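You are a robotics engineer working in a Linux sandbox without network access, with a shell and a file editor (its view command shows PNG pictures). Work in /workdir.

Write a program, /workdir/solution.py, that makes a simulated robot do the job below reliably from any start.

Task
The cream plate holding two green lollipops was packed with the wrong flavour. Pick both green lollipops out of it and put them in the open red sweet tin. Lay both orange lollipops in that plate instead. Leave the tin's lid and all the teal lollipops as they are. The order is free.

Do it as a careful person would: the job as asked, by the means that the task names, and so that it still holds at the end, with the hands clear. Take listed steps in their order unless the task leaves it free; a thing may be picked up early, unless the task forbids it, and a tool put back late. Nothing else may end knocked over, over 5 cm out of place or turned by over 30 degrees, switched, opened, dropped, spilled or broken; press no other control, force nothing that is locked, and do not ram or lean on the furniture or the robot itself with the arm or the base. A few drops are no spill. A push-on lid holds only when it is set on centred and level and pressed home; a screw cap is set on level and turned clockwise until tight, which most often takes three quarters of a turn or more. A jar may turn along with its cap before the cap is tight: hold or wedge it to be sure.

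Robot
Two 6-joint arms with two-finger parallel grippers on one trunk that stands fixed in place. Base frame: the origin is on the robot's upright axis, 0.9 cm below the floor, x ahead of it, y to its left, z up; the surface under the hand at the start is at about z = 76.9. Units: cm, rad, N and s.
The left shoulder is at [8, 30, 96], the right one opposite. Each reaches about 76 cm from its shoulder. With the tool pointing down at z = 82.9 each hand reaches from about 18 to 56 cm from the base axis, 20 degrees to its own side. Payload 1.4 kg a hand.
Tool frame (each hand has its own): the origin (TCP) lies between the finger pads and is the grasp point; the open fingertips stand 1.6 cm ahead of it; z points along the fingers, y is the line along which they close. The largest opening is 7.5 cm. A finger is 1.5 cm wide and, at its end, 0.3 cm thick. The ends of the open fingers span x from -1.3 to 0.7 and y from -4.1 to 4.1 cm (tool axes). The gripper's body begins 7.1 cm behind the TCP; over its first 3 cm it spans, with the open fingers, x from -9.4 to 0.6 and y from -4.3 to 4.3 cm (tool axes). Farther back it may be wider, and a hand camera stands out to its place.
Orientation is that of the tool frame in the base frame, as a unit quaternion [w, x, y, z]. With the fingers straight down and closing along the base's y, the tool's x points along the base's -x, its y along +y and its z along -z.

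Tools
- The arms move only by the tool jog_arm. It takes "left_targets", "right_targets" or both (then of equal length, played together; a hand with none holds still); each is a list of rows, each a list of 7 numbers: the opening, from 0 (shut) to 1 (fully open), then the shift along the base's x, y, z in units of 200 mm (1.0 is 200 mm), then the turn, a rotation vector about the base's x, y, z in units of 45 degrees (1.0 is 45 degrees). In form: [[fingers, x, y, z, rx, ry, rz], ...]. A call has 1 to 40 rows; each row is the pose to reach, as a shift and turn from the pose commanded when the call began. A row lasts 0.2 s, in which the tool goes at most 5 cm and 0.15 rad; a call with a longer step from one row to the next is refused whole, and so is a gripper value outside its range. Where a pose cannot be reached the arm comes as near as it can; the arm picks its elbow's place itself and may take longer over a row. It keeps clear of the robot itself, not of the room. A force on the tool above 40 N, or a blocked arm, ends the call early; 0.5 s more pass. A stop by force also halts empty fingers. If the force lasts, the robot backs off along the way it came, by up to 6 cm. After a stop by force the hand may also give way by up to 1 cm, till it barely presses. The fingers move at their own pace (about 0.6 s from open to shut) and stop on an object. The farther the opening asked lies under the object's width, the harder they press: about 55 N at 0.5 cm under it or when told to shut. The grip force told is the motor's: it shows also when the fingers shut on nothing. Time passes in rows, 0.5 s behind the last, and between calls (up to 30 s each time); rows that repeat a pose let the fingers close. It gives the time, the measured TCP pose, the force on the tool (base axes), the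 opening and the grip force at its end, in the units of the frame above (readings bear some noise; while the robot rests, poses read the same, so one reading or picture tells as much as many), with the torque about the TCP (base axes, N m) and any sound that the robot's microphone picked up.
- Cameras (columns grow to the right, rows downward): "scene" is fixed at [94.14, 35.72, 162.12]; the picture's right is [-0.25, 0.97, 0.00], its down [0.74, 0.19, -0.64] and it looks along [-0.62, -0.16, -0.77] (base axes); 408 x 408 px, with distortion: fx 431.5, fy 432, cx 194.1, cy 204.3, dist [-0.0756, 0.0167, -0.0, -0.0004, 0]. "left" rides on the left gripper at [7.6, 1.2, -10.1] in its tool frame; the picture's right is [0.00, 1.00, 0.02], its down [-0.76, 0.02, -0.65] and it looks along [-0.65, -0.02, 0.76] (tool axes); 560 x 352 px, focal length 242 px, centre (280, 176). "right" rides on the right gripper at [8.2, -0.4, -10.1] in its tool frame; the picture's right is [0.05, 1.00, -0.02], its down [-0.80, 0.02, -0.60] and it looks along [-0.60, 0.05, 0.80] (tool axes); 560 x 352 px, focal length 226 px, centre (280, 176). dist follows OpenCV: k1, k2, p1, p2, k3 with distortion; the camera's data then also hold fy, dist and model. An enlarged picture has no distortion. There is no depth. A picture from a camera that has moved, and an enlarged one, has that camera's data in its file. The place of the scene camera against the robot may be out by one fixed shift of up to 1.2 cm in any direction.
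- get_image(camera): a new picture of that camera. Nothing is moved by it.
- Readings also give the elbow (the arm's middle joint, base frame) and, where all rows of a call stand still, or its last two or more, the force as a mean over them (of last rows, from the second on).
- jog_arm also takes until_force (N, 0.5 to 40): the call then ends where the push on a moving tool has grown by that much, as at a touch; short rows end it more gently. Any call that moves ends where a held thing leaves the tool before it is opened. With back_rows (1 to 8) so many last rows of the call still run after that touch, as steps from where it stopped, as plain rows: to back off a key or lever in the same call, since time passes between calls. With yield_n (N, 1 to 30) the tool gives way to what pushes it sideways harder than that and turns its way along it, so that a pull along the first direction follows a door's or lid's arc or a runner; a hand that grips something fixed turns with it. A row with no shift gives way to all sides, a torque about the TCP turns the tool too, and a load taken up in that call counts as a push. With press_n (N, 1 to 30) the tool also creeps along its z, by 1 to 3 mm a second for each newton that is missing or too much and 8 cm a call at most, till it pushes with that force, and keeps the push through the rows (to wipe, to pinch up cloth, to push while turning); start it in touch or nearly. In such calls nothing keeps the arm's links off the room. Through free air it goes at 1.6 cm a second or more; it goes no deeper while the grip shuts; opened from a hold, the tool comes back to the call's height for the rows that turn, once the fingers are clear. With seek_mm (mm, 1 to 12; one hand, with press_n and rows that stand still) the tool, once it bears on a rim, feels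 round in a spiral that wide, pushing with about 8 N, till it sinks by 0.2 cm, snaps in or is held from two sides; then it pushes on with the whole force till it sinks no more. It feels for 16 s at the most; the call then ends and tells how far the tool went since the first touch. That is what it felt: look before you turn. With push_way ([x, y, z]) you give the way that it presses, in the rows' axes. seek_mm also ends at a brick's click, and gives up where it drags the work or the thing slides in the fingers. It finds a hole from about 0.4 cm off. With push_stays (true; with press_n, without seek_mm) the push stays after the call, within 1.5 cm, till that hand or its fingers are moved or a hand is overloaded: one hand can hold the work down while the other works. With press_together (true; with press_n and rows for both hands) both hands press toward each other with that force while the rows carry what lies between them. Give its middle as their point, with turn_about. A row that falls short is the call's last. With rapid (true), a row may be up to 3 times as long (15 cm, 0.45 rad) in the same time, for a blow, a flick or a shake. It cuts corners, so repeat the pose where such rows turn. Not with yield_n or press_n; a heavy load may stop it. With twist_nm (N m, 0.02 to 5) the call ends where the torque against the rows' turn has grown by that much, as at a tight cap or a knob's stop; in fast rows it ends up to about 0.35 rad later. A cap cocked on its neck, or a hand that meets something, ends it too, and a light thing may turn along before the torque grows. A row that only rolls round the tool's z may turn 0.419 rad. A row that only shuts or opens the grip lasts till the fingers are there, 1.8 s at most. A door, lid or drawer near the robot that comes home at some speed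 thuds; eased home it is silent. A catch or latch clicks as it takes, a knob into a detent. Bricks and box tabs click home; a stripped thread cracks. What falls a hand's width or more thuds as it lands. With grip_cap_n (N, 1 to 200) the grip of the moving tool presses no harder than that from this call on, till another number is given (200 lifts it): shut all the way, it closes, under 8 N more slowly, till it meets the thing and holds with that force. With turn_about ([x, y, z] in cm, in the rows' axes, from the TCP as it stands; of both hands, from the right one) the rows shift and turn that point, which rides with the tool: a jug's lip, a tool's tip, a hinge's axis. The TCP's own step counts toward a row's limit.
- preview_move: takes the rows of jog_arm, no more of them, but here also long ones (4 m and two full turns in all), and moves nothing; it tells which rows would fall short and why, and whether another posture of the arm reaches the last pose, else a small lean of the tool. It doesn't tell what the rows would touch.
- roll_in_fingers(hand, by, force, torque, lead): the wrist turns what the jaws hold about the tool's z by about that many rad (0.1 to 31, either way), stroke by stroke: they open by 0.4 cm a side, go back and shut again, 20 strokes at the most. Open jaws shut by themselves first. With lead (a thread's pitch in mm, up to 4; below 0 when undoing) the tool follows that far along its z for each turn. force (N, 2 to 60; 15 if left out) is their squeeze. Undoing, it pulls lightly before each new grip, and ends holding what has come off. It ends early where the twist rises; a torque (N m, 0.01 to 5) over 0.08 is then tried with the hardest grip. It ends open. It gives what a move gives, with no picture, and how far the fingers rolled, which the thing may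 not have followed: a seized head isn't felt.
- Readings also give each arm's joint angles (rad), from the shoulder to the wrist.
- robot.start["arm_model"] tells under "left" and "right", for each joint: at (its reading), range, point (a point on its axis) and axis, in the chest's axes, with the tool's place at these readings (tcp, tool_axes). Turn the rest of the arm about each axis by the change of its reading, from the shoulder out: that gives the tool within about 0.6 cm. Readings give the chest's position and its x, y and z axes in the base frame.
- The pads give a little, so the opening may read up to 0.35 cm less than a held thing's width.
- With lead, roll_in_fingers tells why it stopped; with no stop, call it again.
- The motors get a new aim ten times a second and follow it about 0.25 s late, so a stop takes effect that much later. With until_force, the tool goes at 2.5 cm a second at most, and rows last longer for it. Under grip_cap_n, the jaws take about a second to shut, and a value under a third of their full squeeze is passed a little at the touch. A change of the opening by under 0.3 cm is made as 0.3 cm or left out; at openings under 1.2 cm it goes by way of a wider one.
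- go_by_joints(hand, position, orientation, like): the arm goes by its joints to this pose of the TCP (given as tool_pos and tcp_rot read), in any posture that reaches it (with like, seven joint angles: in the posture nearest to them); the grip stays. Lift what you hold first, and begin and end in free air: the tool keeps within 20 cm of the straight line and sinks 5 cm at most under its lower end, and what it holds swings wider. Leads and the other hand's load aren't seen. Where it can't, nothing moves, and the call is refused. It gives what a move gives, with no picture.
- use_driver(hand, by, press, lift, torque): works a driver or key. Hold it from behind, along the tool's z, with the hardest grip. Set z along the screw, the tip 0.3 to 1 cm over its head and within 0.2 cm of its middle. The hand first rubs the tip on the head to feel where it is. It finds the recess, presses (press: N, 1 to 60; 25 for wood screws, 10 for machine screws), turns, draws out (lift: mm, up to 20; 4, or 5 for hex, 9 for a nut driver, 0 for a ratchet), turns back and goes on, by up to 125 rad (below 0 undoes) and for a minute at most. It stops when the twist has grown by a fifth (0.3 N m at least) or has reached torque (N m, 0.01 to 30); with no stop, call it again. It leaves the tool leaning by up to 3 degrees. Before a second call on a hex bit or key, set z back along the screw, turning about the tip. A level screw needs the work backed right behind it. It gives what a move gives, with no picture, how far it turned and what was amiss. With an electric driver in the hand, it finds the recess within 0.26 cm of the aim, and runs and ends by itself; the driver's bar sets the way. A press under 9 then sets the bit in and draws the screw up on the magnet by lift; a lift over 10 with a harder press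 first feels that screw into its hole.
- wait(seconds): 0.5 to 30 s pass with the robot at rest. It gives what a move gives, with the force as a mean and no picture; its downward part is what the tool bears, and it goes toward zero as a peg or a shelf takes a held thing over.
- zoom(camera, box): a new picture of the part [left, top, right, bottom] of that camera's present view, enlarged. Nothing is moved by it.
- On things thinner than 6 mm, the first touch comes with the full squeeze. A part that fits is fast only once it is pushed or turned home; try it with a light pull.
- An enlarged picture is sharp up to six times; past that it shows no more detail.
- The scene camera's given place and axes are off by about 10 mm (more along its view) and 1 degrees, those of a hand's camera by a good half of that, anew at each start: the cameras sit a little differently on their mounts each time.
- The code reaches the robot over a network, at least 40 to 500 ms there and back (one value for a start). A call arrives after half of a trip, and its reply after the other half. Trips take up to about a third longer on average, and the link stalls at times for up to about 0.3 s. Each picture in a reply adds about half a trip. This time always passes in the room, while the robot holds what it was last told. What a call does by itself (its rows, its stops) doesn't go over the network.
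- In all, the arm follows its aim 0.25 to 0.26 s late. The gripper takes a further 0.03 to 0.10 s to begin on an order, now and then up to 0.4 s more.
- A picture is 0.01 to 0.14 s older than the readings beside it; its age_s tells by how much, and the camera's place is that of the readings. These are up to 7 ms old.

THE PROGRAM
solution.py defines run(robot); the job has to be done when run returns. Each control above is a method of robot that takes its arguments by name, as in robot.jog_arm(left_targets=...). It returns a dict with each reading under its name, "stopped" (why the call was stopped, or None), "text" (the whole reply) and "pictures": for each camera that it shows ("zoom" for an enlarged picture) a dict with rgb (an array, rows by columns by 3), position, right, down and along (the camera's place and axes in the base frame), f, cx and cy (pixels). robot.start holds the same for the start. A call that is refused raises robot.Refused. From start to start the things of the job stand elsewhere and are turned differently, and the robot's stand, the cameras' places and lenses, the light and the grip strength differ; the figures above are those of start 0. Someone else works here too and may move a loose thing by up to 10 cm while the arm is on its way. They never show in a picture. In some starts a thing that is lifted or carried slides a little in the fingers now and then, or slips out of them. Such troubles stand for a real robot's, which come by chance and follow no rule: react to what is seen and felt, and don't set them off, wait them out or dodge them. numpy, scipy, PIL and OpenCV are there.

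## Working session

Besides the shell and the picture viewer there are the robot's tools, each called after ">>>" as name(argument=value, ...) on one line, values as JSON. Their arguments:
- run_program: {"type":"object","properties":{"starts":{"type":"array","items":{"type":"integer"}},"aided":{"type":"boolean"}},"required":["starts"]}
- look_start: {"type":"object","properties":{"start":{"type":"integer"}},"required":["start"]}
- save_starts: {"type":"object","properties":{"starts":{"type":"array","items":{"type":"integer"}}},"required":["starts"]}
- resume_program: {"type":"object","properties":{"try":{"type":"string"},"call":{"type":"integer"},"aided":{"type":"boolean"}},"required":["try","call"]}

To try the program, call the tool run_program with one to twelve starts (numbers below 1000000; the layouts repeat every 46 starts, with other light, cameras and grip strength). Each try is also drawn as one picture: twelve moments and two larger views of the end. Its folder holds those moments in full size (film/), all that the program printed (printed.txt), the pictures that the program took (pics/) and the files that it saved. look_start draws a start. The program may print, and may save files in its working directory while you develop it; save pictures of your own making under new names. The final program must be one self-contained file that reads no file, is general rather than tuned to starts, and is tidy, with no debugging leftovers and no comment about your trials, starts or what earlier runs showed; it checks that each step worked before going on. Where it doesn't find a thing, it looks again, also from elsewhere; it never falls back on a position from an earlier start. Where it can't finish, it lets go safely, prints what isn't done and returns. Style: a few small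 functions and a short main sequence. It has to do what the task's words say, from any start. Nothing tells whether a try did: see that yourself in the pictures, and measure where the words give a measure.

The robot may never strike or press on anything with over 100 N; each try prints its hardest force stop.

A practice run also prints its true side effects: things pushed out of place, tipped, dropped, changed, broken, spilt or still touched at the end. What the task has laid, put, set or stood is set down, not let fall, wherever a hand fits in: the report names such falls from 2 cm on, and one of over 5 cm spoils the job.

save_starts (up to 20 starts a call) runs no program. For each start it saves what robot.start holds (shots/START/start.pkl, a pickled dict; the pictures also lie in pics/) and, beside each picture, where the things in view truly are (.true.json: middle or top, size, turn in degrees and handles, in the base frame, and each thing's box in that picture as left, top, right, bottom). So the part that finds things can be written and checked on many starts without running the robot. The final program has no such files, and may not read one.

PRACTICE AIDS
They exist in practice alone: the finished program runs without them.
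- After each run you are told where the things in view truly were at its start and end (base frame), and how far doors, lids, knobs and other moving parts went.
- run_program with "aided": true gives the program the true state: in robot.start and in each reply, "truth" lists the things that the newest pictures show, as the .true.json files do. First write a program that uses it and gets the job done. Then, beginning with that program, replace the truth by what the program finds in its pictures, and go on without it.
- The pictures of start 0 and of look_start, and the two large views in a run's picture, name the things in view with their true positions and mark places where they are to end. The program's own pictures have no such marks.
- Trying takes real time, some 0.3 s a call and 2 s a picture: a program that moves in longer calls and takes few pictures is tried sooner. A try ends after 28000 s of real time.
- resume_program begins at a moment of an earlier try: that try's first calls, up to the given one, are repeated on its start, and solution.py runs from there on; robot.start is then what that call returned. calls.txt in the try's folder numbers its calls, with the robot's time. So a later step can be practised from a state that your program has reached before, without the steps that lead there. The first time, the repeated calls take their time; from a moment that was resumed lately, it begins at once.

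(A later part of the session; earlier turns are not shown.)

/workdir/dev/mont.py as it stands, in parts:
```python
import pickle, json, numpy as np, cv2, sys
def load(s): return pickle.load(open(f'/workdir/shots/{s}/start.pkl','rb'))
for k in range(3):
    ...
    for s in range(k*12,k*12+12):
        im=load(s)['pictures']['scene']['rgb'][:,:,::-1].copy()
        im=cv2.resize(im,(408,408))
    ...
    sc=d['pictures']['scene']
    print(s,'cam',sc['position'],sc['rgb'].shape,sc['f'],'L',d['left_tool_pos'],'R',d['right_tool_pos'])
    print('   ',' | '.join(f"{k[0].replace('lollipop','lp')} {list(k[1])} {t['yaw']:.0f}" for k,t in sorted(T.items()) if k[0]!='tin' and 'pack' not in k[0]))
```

View /workdir/dev/m0.png

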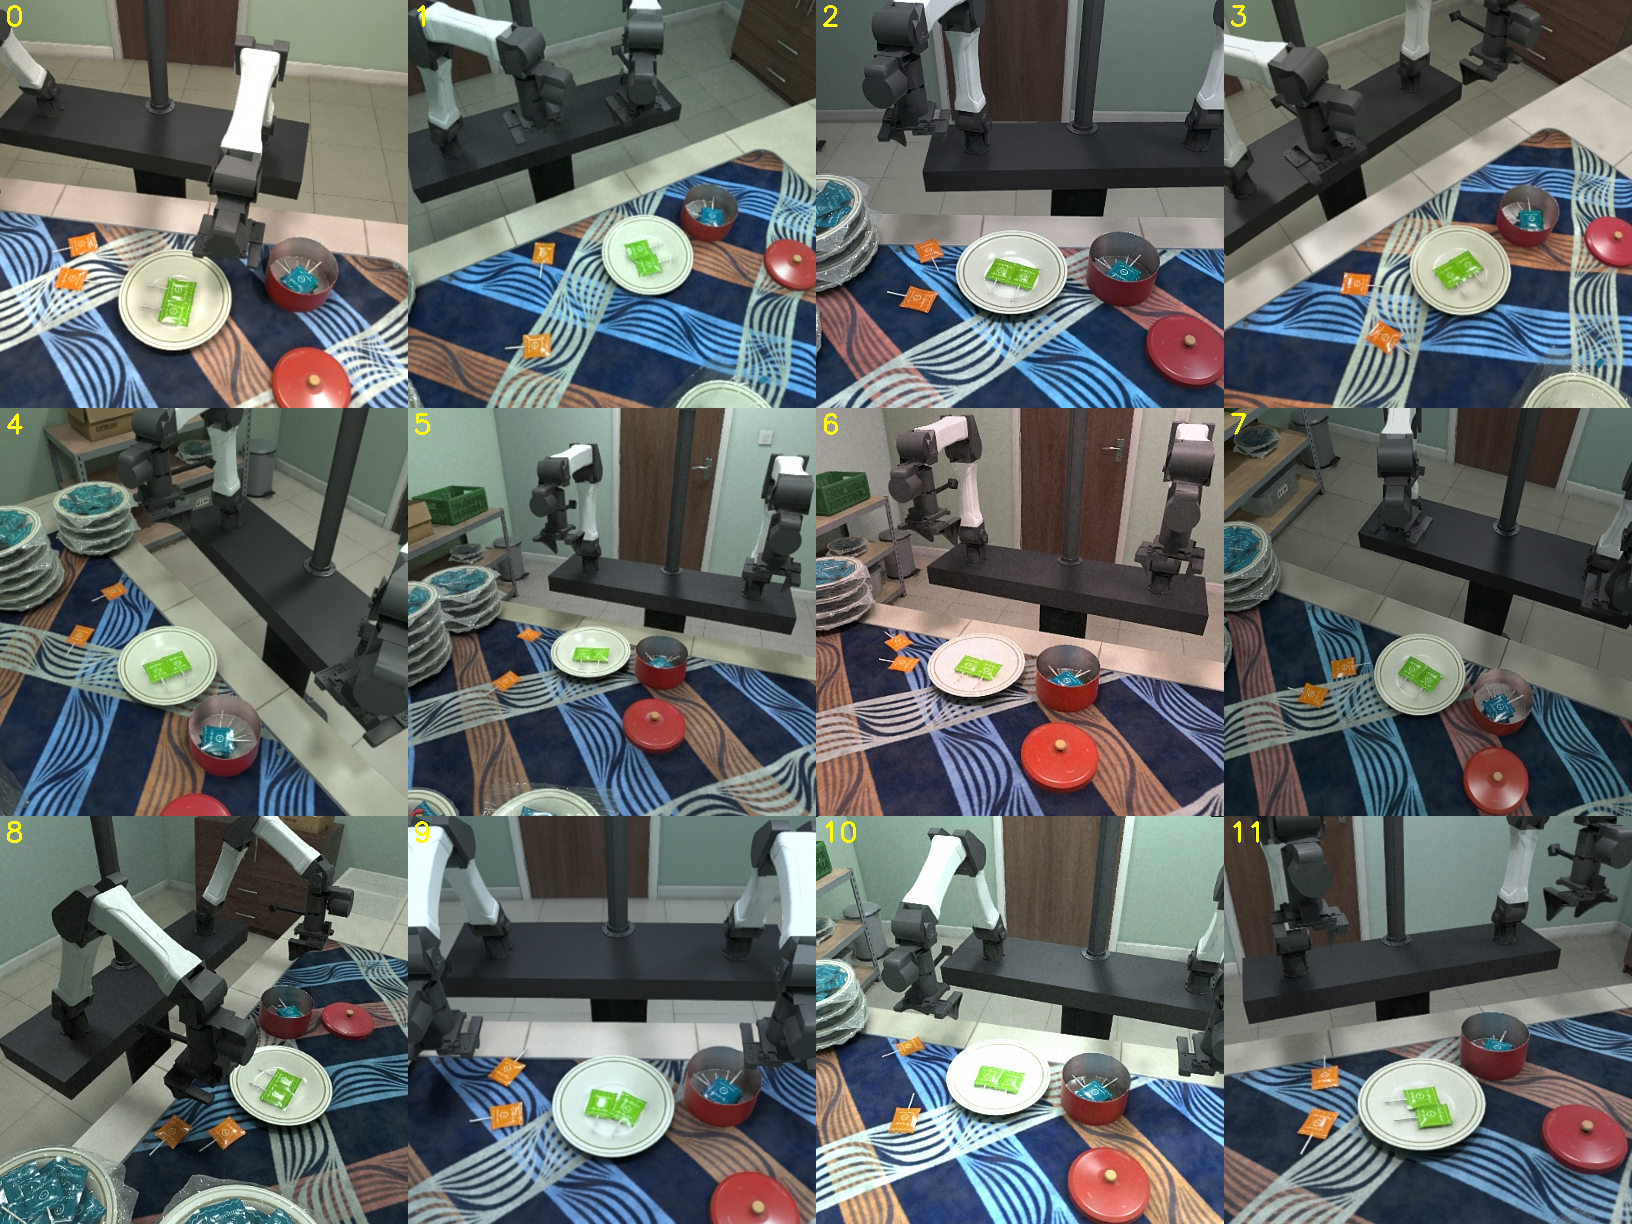

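View /workdir/dev/m1.png

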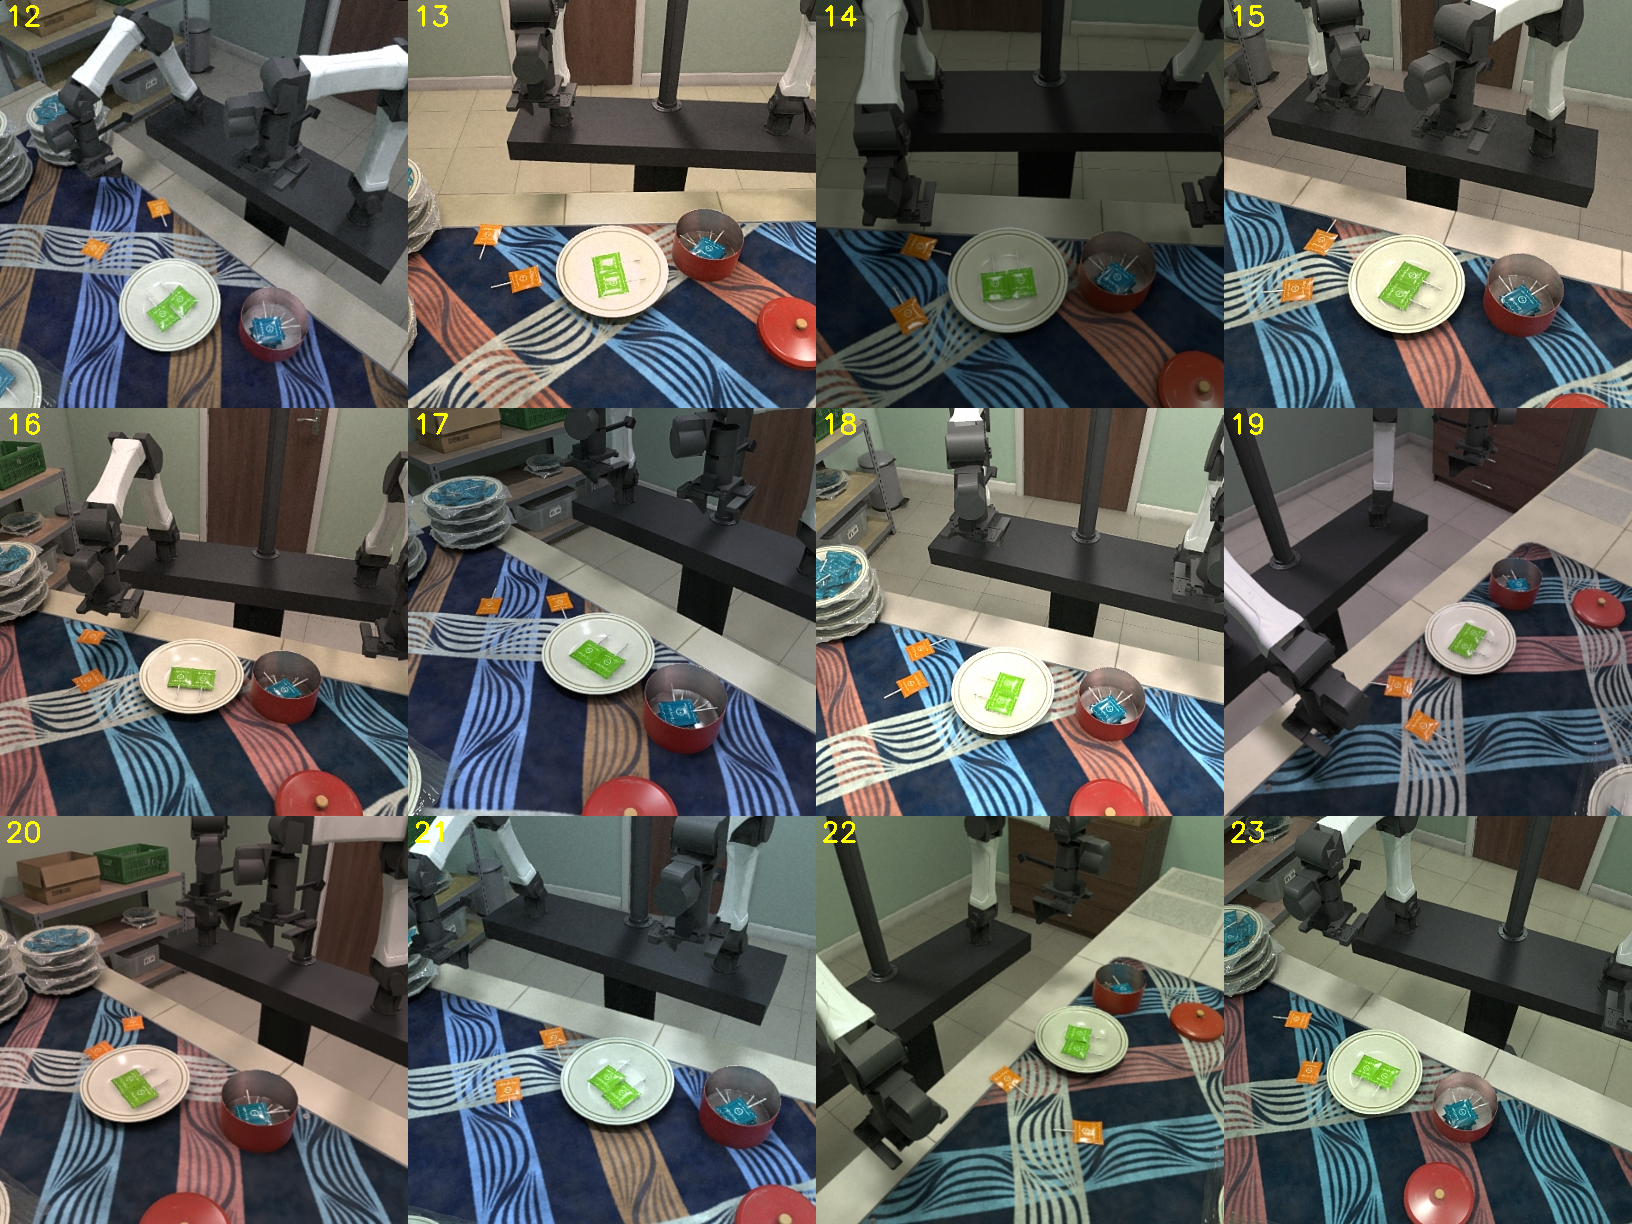

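View /workdir/dev/m2.png

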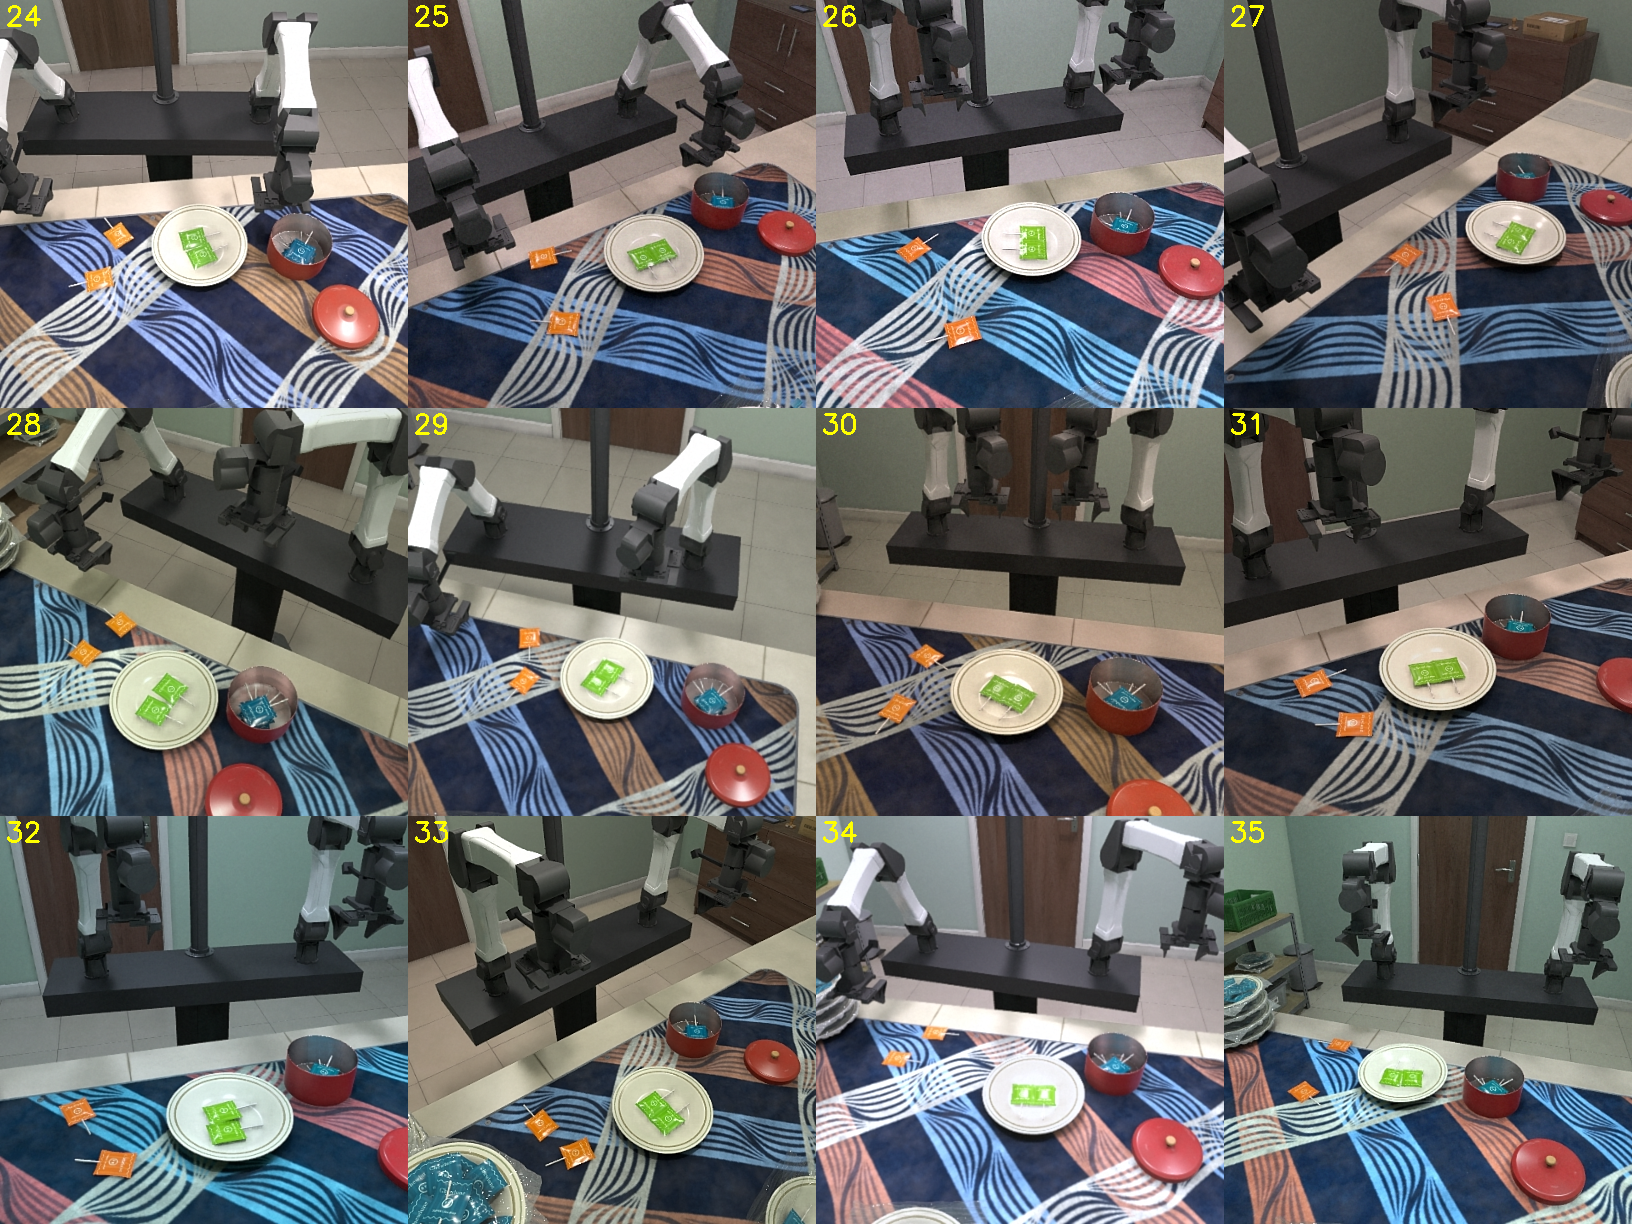

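```bash
cd /workdir; cat > dev/mont2.py <<'E'
import pickle, json, numpy as np, cv2, sys
def load(s): return pickle.load(open(f'/workdir/shots/{s}/start.pkl','rb'))
ims=[]
for s,c in [(0,'left'),(0,'right'),(8,'right'),(9,'right'),(14,'right'),(16,'right'),(22,'left'),(11,'right'),(24,'left')]:
    im=load(s)['pictures'][c]['rgb'][:,:,::-1].copy()
    cv2.putText(im,f'{s}{c}',(5,25),0,0.9,(0,255,255),2)
    ims.append(im)
cv2.imwrite(f'dev/m.png',np.vstack([np.hstack(ims[i*3:i*3+3]) for i in range(3)]))
from scipy.spatial.transform import Rotation as Ro
for s in range(0,36,3):
    d=load(s)
    for h in ('left','right'):
        p=d['pictures'][h]; q=d[h+'_tcp_rot']; R=Ro.from_quat(q[1:]+q[:1]).as_matrix()
        print(s,h,p['rgb'].shape,p['f'],p['cx'],p['cy'],p.get('dist'),np.round(R.T@(p['position']-d[h+'_tool_pos']),2),np.round(R.T@p['along'],2),np.round(R.T@p['right'],2),q)
E
python3 dev/mont2.py; cat shots/*/pics/*.true.json | python3 -c "
import sys,re,collections
t=sys.stdin.read()
print(collections.Counter(re.findall(r'\"name\": \"([^\"]+)\", \"\w+\": \[[^\]]*\], \"size\": (\[[^\]]*\])',t)))"
```

```text
0 left (352, 560, 3) 241.7 280.0 176.0 None [  7.71   1.21 -10.12] [-0.65 -0.02  0.76] [-0.    1.    0.02] [0.003, 0.001, 1.0, 0.003]
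0 right (352, 560, 3) 225.5 280.0 176.0 None [  8.2   -0.34 -10.15] [-0.6   0.05  0.8 ] [ 0.04  1.   -0.02] [0.0, 0.0, 1.0, 0.006]
3 left (352, 560, 3) 205.5 280.0 176.0 None [  8.12   0.47 -10.32] [-0.57 -0.05  0.82] [-0.09  1.    0.  ] [0.001, -0.001, 1.0, -0.003]
3 right (352, 560, 3) 241.9 280.0 176.0 None [  8.25  -1.06 -10.04] [-0.64  0.09  0.77] [ 0.09  1.   -0.04] [0.002, -0.001, 1.0, 0.0]
6 left (352, 560, 3) 199.5 280.0 176.0 None [  8.76   0.34 -10.27] [-0.55 -0.03  0.84] [-0.14  0.99 -0.05] [-0.001, 0.005, 1.0, 0.003]
6 right (352, 560, 3) 207.3 280.0 176.0 None [  8.06  -1.29 -10.07] [-0.64  0.06  0.77] [0.13 0.99 0.03] [0.002, 0.0, 1.0, 0.005]
9 left (352, 560, 3) 229.1 280.0 176.0 None [  8.63   0.22 -10.31] [-0.58 -0.03  0.81] [-0.11  0.99 -0.04] [0.003, -0.001, 1.0, 0.004]
9 right (352, 560, 3) 207.6 280.0 176.0 None [  8.65  -0.41 -10.41] [-0.57  0.04  0.82] [0.12 0.99 0.03] [-0.009, 0.001, 1.0, 0.002]
12 left (352, 560, 3) 217.1 280.0 176.0 None [  8.25   0.65 -10.3 ] [-0.58 -0.05  0.82] [-0.07  1.    0.01] [-0.002, 0.001, 1.0, -0.004]
12 right (352, 560, 3) 213.8 280.0 176.0 None [  8.91  -0.6  -10.51] [-0.55  0.05  0.83] [0.17 0.98 0.06] [0.001, 0.0, 1.0, -0.003]
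15 left (352, 560, 3) 220.9 280.0 176.0 None [  8.48   0.19 -10.01] [-0.57 -0.11  0.82] [-0.11  0.99  0.05] [0.0, 0.002, 1.0, -0.003]
15 right (352, 560, 3) 218.4 280.0 176.0 None [  7.8   -1.16 -10.15] [-0.59  0.06  0.81] [ 0.08  1.   -0.02] [0.003, 0.0, 1.0, 0.001]
18 left (352, 560, 3) 216.8 280.0 176.0 None [ 8.41  0.67 -9.95] [-0.57 -0.11  0.82] [-0.05  0.99  0.09] [0.002, 0.004, 1.0, -0.003]
18 right (352, 560, 3) 219.2 280.0 176.0 None [  7.86  -0.72 -10.34] [-0.61  0.1   0.79] [ 0.07  1.   -0.07] [-0.001, -0.002, 1.0, 0.003]
21 left (352, 560, 3) 221.6 280.0 176.0 None [  7.94   1.26 -10.11] [-0.65 -0.04  0.76] [-0.02  1.    0.03] [0.001, 0.001, 1.0, 0.002]
21 right (352, 560, 3) 230.1 280.0 176.0 None [  7.88  -0.15 -10.06] [-0.67  0.02  0.75] [ 0.03  1.   -0.01] [-0.001, -0.001, 1.0, -0.004]
24 left (352, 560, 3) 239.6 280.0 176.0 None [  8.02   1.05 -10.17] [-0.61 -0.03  0.79] [-0.06  1.   -0.01] [-0.002, 0.004, 1.0, -0.004]
24 right (352, 560, 3) 210.8 280.0 176.0 None [  8.34  -0.82 -10.03] [-0.6 -0.   0.8] [0.09 0.99 0.07] [0.001, -0.006, 1.0, -0.002]
27 left (352, 560, 3) 210.6 280.0 176.0 None [ 8.33  1.08 -9.9 ] [-0.63 -0.08  0.77] [-0.06  1.    0.05] [0.001, 0.0, 1.0, 0.002]
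27 right (352, 560, 3) 227.8 280.0 176.0 None [  7.86  -0.31 -10.03] [-0.56  0.06  0.82] [ 0.06  1.   -0.03] [0.0, -0.003, 1.0, -0.003]
30 left (352, 560, 3) 202.8 280.0 176.0 None [  7.89   1.4  -10.42] [-0.63  0.    0.77] [-0.07  1.   -0.06] [0.002, 0.002, 1.0, 0.002]
30 right (352, 560, 3) 206.9 280.0 176.0 None [  8.87  -1.04 -10.51] [-0.55  0.08  0.83] [ 0.09  1.   -0.04] [0.012, -0.001, 1.0, 0.009]
33 left (352, 560, 3) 208.3 280.0 176.0 None [  8.18   0.83 -10.37] [-0.65 -0.01  0.76] [-0.07  1.   -0.05] [0.003, 0.006, 1.0, -0.005]
33 right (352, 560, 3) 210.9 280.0 176.0 None [  7.84  -1.36 -10.37] [-0.62  0.07  0.78] [ 0.03  1.   -0.07] [0.004, 0.0, 1.0, 0.004]
Counter({('lollipop', '[10.7, 5.6, 0.8]'): 864, ('lollipop gift pack', '[24.4, 24.4, 4.0]'): 201, ('plate', '[24.0, 24.0, 3.4]'): 108, ('sweet tin', '[14.6, 14.6, 8.0]'): 108, ('tin', '[10.5, 10.5]'): 84, ('lid', '[15.2, 15.2, 4.4]'): 30})
```

View /workdir/dev/m.png

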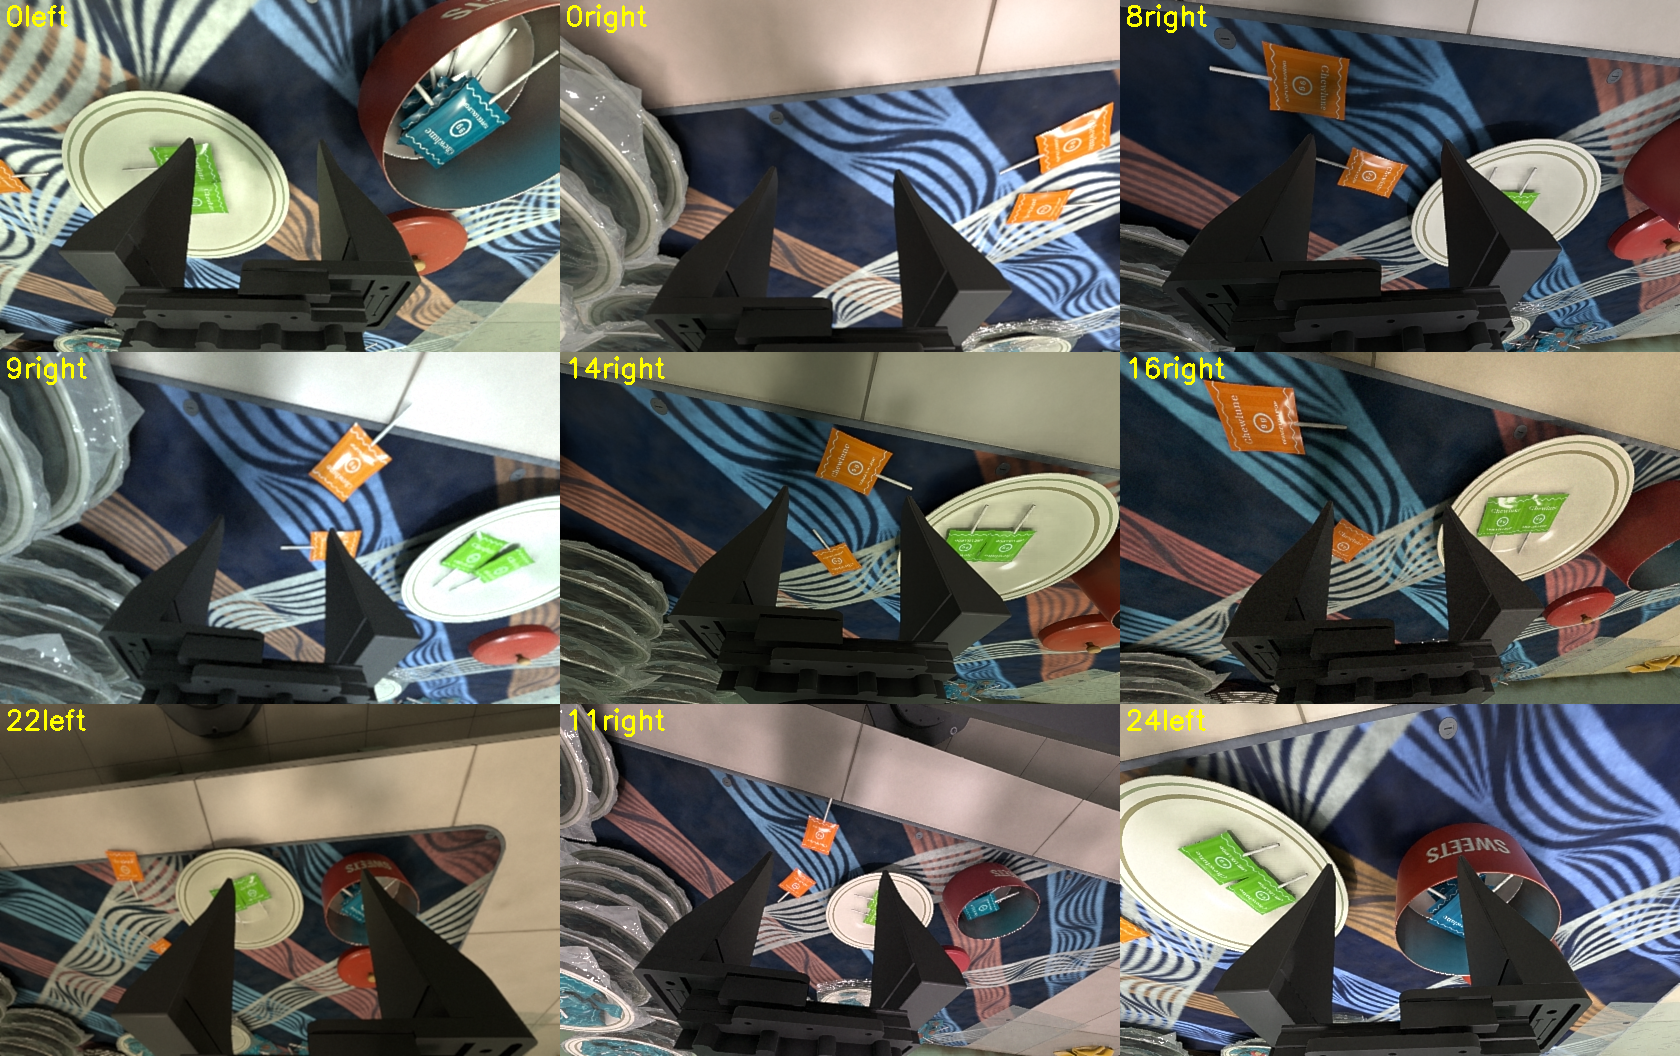

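```bash
cd /workdir; cat > solution.py <<'E'
import os, sys, time, numpy as np
def run(robot):
    print(os.getcwd(), os.listdir('.'), os.path.exists('/workdir/dev'))
    print([k for k in robot.start], [m for m in dir(robot) if not m.startswith('_')])
    print(robot.start.get('truth'))
    r=robot.zoom(camera='right',box=[70,20,270,146])
    print({k:v for k,v in r.items() if k not in('pictures','truth')}, {k:{a:(b if a!='rgb' else b.shape) for a,b in p.items()} for k,p in r['pictures'].items()})
    r=robot.zoom(camera='scene',box=[60,120,280,340])
    print({k:{a:(b if a!='rgb' else b.shape) for a,b in p.items()} for k,p in r['pictures'].items()})
    r=robot.jog_arm(right_targets=[[1,0,0,0.1,0,0,0],[1,0,0,0.2,0,0,0]])
    print(r['text']); print(list(r), list(r['pictures']))
    r=robot.preview_move(right_targets=[[1,1.5,0,0.1,0,0,0]])
    print(r)
    r=robot.get_image(camera='right')
    print(r['text']); print(list(r), list(r['pictures']))
    r=robot.wait(seconds=0.5)
    print(r['text']); print(list(r), list(r['pictures']))
E
```

```text
(no output)
```

>>> run_program(starts=[8], aided=true)

```text
start 8: the program ran to its end; ended at 5 s after 6 calls; force stops 0; side effects: none; picture: runs/003_start8/film.png
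truly, at the start (base frame, cm): lollipop middle [53.0, -15.9, 77.9], turned 180.0 degrees; lollipop middle [53.0, -10.7, 77.9], turned -179.0 degrees; lollipop middle [39.6, -38.2, 77.3], turned -97.0 degrees; plate middle [54.5, -13.3, 78.6], turned 90.0 degrees; lollipop middle [49.0, -32.2, 77.3], turned -110.0 degrees; lollipop middle [45.7, 11.6, 80.9], turned 140.0 degrees; sweet tin middle [45.5, 10.3, 80.9], turned -90.0 degrees; lollipop middle [45.8, 8.8, 80.1], turned -135.0 degrees; lid middle [61.4, 20.1, 79.1], turned -57.0 degrees; lollipop gift pack middle [37.4, -65.7, 82.9], turned 24.0 degrees; lollipop gift pack middle [37.8, -66.3, 90.9], turned 29.0 degrees; lollipop gift pack middle [37.6, -66.1, 86.9], turned -146.0 degrees; lollipop gift pack middle [37.3, -65.7, 78.9], turned -146.0 degrees; lollipop gift pack middle [67.3, -59.2, 98.9], turned 10.0 degrees; lollipop gift pack middle [66.5, -61.0, 82.9], turned 170.0 degrees; lollipop gift pack middle [67.3, -60.9, 86.9], turned -170.0 degrees
truly, at the end (base frame, cm): lollipop middle [53.0, -15.9, 77.9], turned 180.0 degrees; lollipop middle [53.0, -10.7, 77.9], turned -179.0 degrees; lollipop middle [39.6, -38.2, 77.3], turned -97.0 degrees; plate middle [54.5, -13.3, 78.6], turned 90.0 degrees; lollipop middle [49.0, -32.2, 77.3], turned -110.0 degrees; lollipop middle [45.7, 11.6, 80.9], turned 140.0 degrees; sweet tin middle [45.5, 10.3, 80.9], turned -90.0 degrees; lollipop middle [45.8, 8.8, 80.1], turned -135.0 degrees; lollipop middle [45.3, 11.0, 79.3], turned 160.0 degrees; lid middle [61.4, 20.1, 79.1], turned -57.0 degrees; lollipop gift pack middle [37.8, -66.3, 90.9], turned 29.0 degrees; lollipop gift pack middle [37.6, -66.1, 86.9], turned -146.0 degrees; lollipop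 gift pack middle [37.4, -65.7, 82.9], turned 24.0 degrees; lollipop gift pack middle [37.3, -65.7, 78.9], turned -146.0 degrees; lollipop gift pack middle [67.3, -59.2, 98.9], turned 10.0 degrees; lollipop gift pack middle [67.3, -60.6, 90.9], turned 5.0 degrees
ize': [10.7, 5.6, 0.8], 'yaw': -135.0, 'tilt': 0, 'foot_top_z': [79.7, 80.5]}, {'name': 'lollipop', 'centre': [45.3, 11.0, 79.3], 'size': [10.7, 5.6, 0.8], 'yaw': 160.0, 'tilt': 0, 'foot_top_z': [78.9, 79.7]}, {'name': 'lid', 'centre': [61.4, 20.1, 79.1], 'size': [15.2, 15.2, 4.4], 'yaw': -57.0, 'tilt': 0, 'foot_top_z': [76.9, 81.3], 'handles': [[61.4, 20.1, 80.8]]}, {'name': 'lollipop gift pack', 'centre': [37.8, -66.3, 90.9], 'size': [24.4, 24.4, 4.0], 'yaw': 29.0, 'tilt': 0, 'foot_top_z': [88.9, 92.9]}, {'name': 'lollipop gift pack', 'centre': [37.6, -66.1, 86.9], 'size': [24.4, 24.4, 4.0], 'yaw': -146.0, 'tilt': 0, 'foot_top_z': [84.9, 88.9]}, {'name': 'lollipop gift pack', 'centre': [37.4, -65.7, 82.9], 'size': [24.4, 24.4, 4.0], 'yaw': 24.0, 'tilt': 0, 'foot_top_z': [80.9, 84.9]}, {'name': 'lollipop gift pack', 'centre': [37.3, -65.7, 78.9], 'size': [24.4, 24.4, 4.0], 'yaw': -146.0, 'tilt': 0, 'foot_top_z': [76.9, 80.9]}, {'name': 'lollipop gift pack', 'centre': [67.3, -59.2, 98.9], 'size': [24.4, 24.4, 4.0], 'yaw': 10.0, 'tilt': 0, 'foot_top_z': [96.9, 100.9]}, {'name': 'lollipop gift pack', 'centre': [67.3, -60.9, 86.9], 'size': [24.4, 24.4, 4.0], 'yaw': -170.0, 'tilt': 0, 'foot_top_z': [84.9, 88.9]}], 'pictures': {}}
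taken
['stopped', 'text', 'taken', 'truth', 'pictures'] ['right']
t: 4.3
left_tool_pos: [39.39, 30.25, 89.06]
left_tcp_rot: [-0.006, -0.001, 1.0, 0.001]
left_wrist_force: [-0.6, 0.5, -0.3]
left_mean force: [-0.22, -0.34, 0.25]
left_torque: [0.01, 0.0, 0.0]
left_opening: 7.5
left_finger_force: 0.1
left_joint angles: [-0.007, 0.461, 0.0, 1.614, 1.079, 1.573, -0.003]
left_elbow: [19.71, 30.08, 119.61]
right_tool_pos: [39.44, -30.23, 92.03]
right_tcp_rot: [-0.008, -0.001, 1.0, -0.003]
right_wrist_force: [-0.4, 0.2, -2.0]
right_mean force: [-0.03, -0.26, -1.89]
right_torque: [-0.03, -0.05, 0.03]
right_opening: 7.5
right_finger_force: 0.0
right_joint angles: [-0.003, 0.443, 0.0, 1.522, 1.192, 1.578, -0.005]
right_elbow: [19.32, -30.01, 119.8]
chest position: [-0.0, 0.0, 95.99]
chest axes: [[1.0, 0.0, 0.0], [0.0, 1.0, 0.0], [0.0, 0.0, 1.0]]
['stopped', 'text', 't', 'left_tool_pos', 'left_tcp_rot', 'left_wrist_force', 'left_mean force', 'left_torque', 'left_opening', 'left_finger_force', 'left_joint angles', 'left_elbow', 'right_tool_pos', 'right_tcp_rot', 'right_wrist_force', 'right_mean force', 'right_torque', 'right_opening', 'right_finger_force', 'right_joint angles', 'right_elbow', 'chest position', 'chest axes', 'truth', 'pictures'] []
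```

```bash
cd /workdir; ls runs/003_start8 runs/003_start8/*/; cat runs/003_start8/calls.txt | cut -c1-200; cut -c1-700 runs/003_start8/printed.txt | head -40 | grep -v '^left\|^right\|^chest'
```

```text
runs/003_start8:
calls.txt
film
film.png
pics
printed.txt
solution.py

runs/003_start8/film/:
00_0s.png
01_0s.png
02_0s.png
03_0s.png
04_0s.png
05_0s.png
06_5s.png
07_5s.png
08_5s.png
09_5s.png
10_5s.png
11_5s.png

runs/003_start8/pics/:
000_left.json
000_left.png
000_right.json
000_right.png
000_scene.json
000_scene.png
001_zoom.json
001_zoom.png
002_zoom.json
002_zoom.png
005_right.json
005_right.png
1 0.2 s zoom
2 0.7 s zoom
3 2.1 s jog_arm
4 2.5 s preview_move
5 2.8 s get_image
6 4.3 s wait
/workdir/runs/003_start8 ['.link', 'solution.py', 'printed.txt', 'pics'] True
['stopped', 'text', 't', 'left_tool_pos', 'left_tcp_rot', 'left_wrist_force', 'left_torque', 'left_opening', 'left_finger_force', 'left_joint angles', 'left_elbow', 'right_tool_pos', 'right_tcp_rot', 'right_wrist_force', 'right_torque', 'right_opening', 'right_finger_force', 'right_joint angles', 'right_elbow', 'chest position', 'chest axes', 'truth', 'pictures', 'arm_model'] ['Refused', 'start']
[{'name': 'lollipop', 'centre': [53.0, -15.9, 77.9], 'size': [10.7, 5.6, 0.8], 'yaw': 180.0, 'tilt': 3, 'foot_top_z': [77.3, 78.6]}, {'name': 'lollipop', 'centre': [53.0, -10.7, 77.9], 'size': [10.7, 5.6, 0.8], 'yaw': -179.0, 'tilt': 3, 'foot_top_z': [77.3, 78.6]}, {'name': 'lollipop', 'centre': [39.6, -38.2, 77.3], 'size': [10.7, 5.6, 0.8], 'yaw': -97.0, 'tilt': 0, 'foot_top_z': [76.9, 77.7]}, {'name': 'plate', 'centre': [54.5, -13.3, 78.6], 'size': [24.0, 24.0, 3.4], 'yaw': 90.0, 'tilt': 0, 'foot_top_z': [76.9, 80.3]}, {'name': 'lollipop', 'centre': [49.0, -32.2, 77.3], 'size': [10.7, 5.6, 0.8], 'yaw': -110.0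, 'tilt': 0, 'foot_top_z': [76.9, 77.7]}, {'name': 'lollipop', 'centre': [45.7, 11
{'stopped': None, 'text': '2.79 times; it has an f, cx and cy of its own', '2.79 times; it has an f, cx and cy of its own': ''} {'zoom': {'position': array([ 31.48, -30.83,  98.9 ]), 'right': array([-0.0989,  0.9925,  0.0728]), 'down': array([0.7851, 0.0329, 0.6186]), 'along': array([ 0.6115,  0.1182, -0.7824]), 'f': 667.6, 'cx': 587.3, 'cy': 435.8, 'age_s': 0.092, 'rgb': (352, 560, 3)}}
{'zoom': {'position': array([ 68.36, -68.69, 148.3 ]), 'right': array([0.8447, 0.5353, 0.    ]), 'down': array([ 0.3584, -0.5656, -0.7427]), 'along': array([-0.3975,  0.6274, -0.6696]), 'f': 668.1, 'cx': 271.0, 'cy': 163.7, 'age_s': 0.106, 'rgb': (408, 408, 3)}}
t: 2.1
['stopped', 'text', 't', 'left_tool_pos', 'left_tcp_rot', 'left_wrist_force', 'left_torque', 'left_opening', 'left_finger_force', 'left_joint angles', 'left_elbow', 'right_tool_pos', 'right_tcp_rot', 'right_wrist_force', 'right_torque', 'right_opening', 'right_finger_force', 'right_joint angles', 'right_elbow', "right joints allow a turn about the tool's z of", 'chest position', 'chest axes', 'truth', 'pictures'] []
{'stopped': None, 'text': 'right hand would fall short: row 1 (row 1: joint 4 at its end (1 is at the shoulder); short by 20.4 cm and 0.0 rad; no clear posture reaches the last pose from here)', 'right hand would fall short': 'row 1 (row 1: joint 4 at its end (1 is at the shoulder); short by 20.4 cm and 0.0 rad; no clear posture reaches the last pose from here)', 'truth': [{'name': 'lollipop', 'centre': [53.0, -15.9, 77.9], 'size': [10.7, 5.6, 0.8], 'yaw': 180.0, 'tilt': 3, 'foot_top_z': [77.3, 78.6]}, {'name': 'lollipop', 'centre': [53.0, -10.7, 77.9], 'size': [10.7, 5.6, 0.8], 'yaw': -179.0, 'tilt': 3, 'foot_top_z': [77.3, 78.6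]}, {'name': 'lollipop', 'centre': [39.6, -38.2, 77.3], 'size':
taken
['stopped', 'text', 'taken', 'truth', 'pictures'] ['right']
t: 4.3
```

```bash
cd /workdir; python3 -c "
import cv2,numpy as np
a=cv2.imread('runs/003_start8/pics/001_zoom.png');b=cv2.imread('runs/003_start8/pics/002_zoom.png')
a=cv2.resize(a,None,fx=408/352*1.5,fy=408/352*1.5,interpolation=cv2.INTER_CUBIC)[:612];b=cv2.resize(b,None,fx=1.5,fy=1.5,interpolation=cv2.INTER_CUBIC)
b=cv2.convertScaleAbs(b,alpha=1.6)
cv2.imwrite('dev/m.png',np.hstack([a,b]))"; grep -n "joints allow" runs/003_start8/printed.txt | cut -c1-200
```

```text
23:right joints allow a turn about the tool's z of: [2.094, -2.094]
26:['stopped', 'text', 't', 'left_tool_pos', 'left_tcp_rot', 'left_wrist_force', 'left_torque', 'left_opening', 'left_finger_force', 'left_joint angles', 'left_elbow', 'right_tool_pos', 'right_tcp_rot
```

View /workdir/dev/m.png

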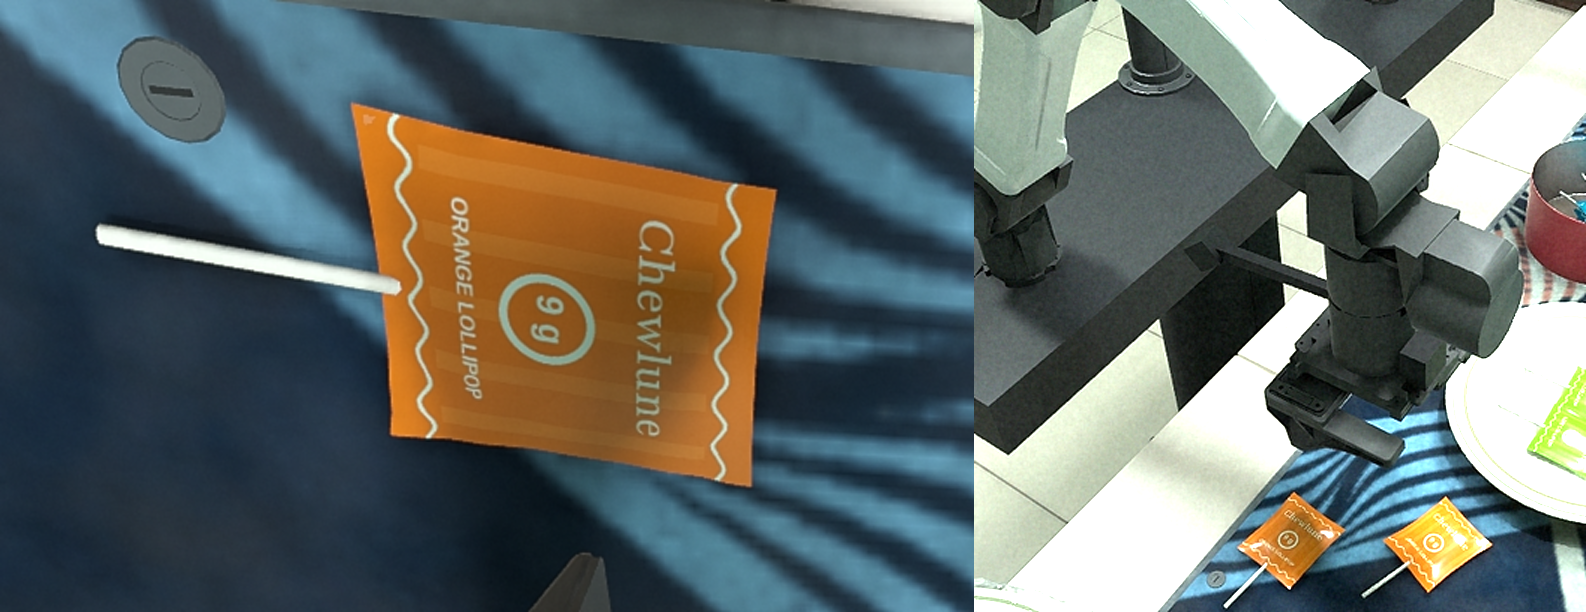

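```bash
cd /workdir; cat > dev/kin.py <<'E'
import numpy as np, pickle
from scipy.spatial.transform import Rotation as Ro
def fk(m,q):
    R=np.eye(3); t=np.zeros(3)
    for a,p,ax,qq in zip(m['at'],m['point'],m['axis'],q):
        ax=np.array(ax,float)
        if not ax.any(): continue
        r=Ro.from_rotvec(ax/np.linalg.norm(ax)*(qq-a)).as_matrix(); p=np.array(p)
        t=t+R@(p-r@p); R=R@r
    return R@np.array(m['tcp'])+t, R@np.array(m['tool_axes']).T
if __name__=='__main__':
    np.set_printoptions(precision=3,suppress=True)
    for s in (0,1,4,8,20):
        d=pickle.load(open(f'/workdir/shots/{s}/start.pkl','rb'))
        for h in ('left','right'):
            m=d['arm_model'][h]; P=np.array(m['point']); A=np.array(m['axis']); T=np.array(m['tool_axes']).T
            q=d[h+'_tcp_rot']; R=Ro.from_quat(q[1:]+q[:1]).as_matrix()
            W=P[6]+A[6]*((P[5]-P[6])@A[6])
            u=P[3]-P[1]; v=P[4]-P[3]; w=W-P[4]
            el=lambda x:np.arctan2(x[2],np.hypot(x[0],x[1]))
            print(s,h,'L',np.linalg.norm(u).round(2),np.linalg.norm(v).round(2),np.linalg.norm(w).round(2),'W in tool',R.T@(W-m['tcp']),'at',np.array(m['at']),'el',np.round([el(u),el(v),el(w)],3),np.abs(T-R).max().round(3),P[0],A[[0,5,6]].round(1).tolist())
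E
python3 dev/kin.py
```

```text
0 left L 26.4 25.22 7.4 W in tool [ -4.424  -0.016 -16.627] at [-0.003  0.466  0.     1.628  1.044  1.578 -0.005] el [ 1.105 -0.282 -1.566] 0.002 [ 6.   30.   -4.09] [[0.0, 0.0, -1.0], [1.0, 0.0, 0.0], [-0.0, -0.0, 1.0]]
0 right L 26.4 25.22 7.4 W in tool [ -4.4    -0.016 -16.631] at [-0.004  0.467  0.     1.63   1.045  1.558 -0.005] el [ 1.104 -0.286 -1.57 ] 0.001 [  6.   -30.    -4.09] [[0.0, 0.0, 1.0], [-1.0, 0.0, -0.0], [0.0, 0.0, -1.0]]
1 left L 26.4 25.22 7.4 W in tool [ -4.406   0.011 -16.632] at [0.493 0.198 0.    1.423 1.512 1.561 0.489] el [ 1.372  0.189 -1.563] 0.0 [ 6.   30.   -4.09] [[0.0, 0.0, -1.0], [0.9, -0.5, 0.0], [-0.0, 0.0, 1.0]]
1 right L 26.4 25.22 7.4 W in tool [ -4.399  -0.001 -16.633] at [0.727 0.223 0.    1.394 1.519 1.574 0.726] el [ 1.347  0.194 -1.566] 0.001 [  6.   -30.    -4.09] [[0.0, 0.0, 1.0], [-0.7, -0.7, -0.0], [0.0, 0.0, -1.0]]
4 left L 26.4 25.23 7.4 W in tool [ -4.405  -0.002 -16.631] at [-0.551  0.092  0.     1.563  1.482  1.584 -0.546] el [ 1.479  0.156 -1.566] 0.001 [ 6.   30.   -4.09] [[0.0, 0.0, -1.0], [0.9, 0.5, 0.0], [0.0, -0.0, 1.0]]
4 right L 26.4 25.22 7.39 W in tool [ -4.399  -0.015 -16.636] at [0.45  0.123 0.    1.517 1.497 1.563 0.447] el [ 1.447  0.171 -1.567] 0.001 [  6.   -30.    -4.09] [[0.0, 0.0, 1.0], [-0.9, -0.4, -0.0], [0.0, 0.0, -1.0]]
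8 left L 26.4 25.22 7.4 W in tool [ -4.404   0.01  -16.622] at [-0.006  0.461  0.     1.615  1.078  1.572 -0.004] el [ 1.11  -0.265 -1.559] 0.001 [ 6.   30.   -4.09] [[0.0, 0.0, -1.0], [1.0, 0.0, -0.0], [0.0, -0.0, 1.0]]
8 right L 26.4 25.22 7.4 W in tool [ -4.401   0.003 -16.631] at [-0.003  0.465  0.     1.631  1.045  1.577 -0.006] el [ 1.105 -0.286 -1.571] 0.0 [  6.   -30.    -4.09] [[0.0, 0.0, 1.0], [-1.0, 0.0, 0.0], [-0.0, -0.0, -1.0]]
20 left L 26.4 25.22 7.41 W in tool [ -4.399   0.015 -16.627] at [0.681 0.133 0.    1.477 1.529 1.578 0.682] el [ 1.437  0.2   -1.569] 0.002 [ 6.   30.   -4.09] [[0.0, 0.0, -1.0], [0.8, -0.6, 0.0], [-0.0, -0.0, 1.0]]
20 right L 26.4 25.23 7.4 W in tool [ -4.413  -0.009 -16.627] at [0.692 0.151 0.    1.464 1.541 1.579 0.688] el [ 1.42   0.196 -1.556] 0.001 [  6.   -30.    -4.09] [[0.0, 0.0, 1.0], [-0.8, -0.6, 0.0], [-0.0, -0.0, -1.0]]
```

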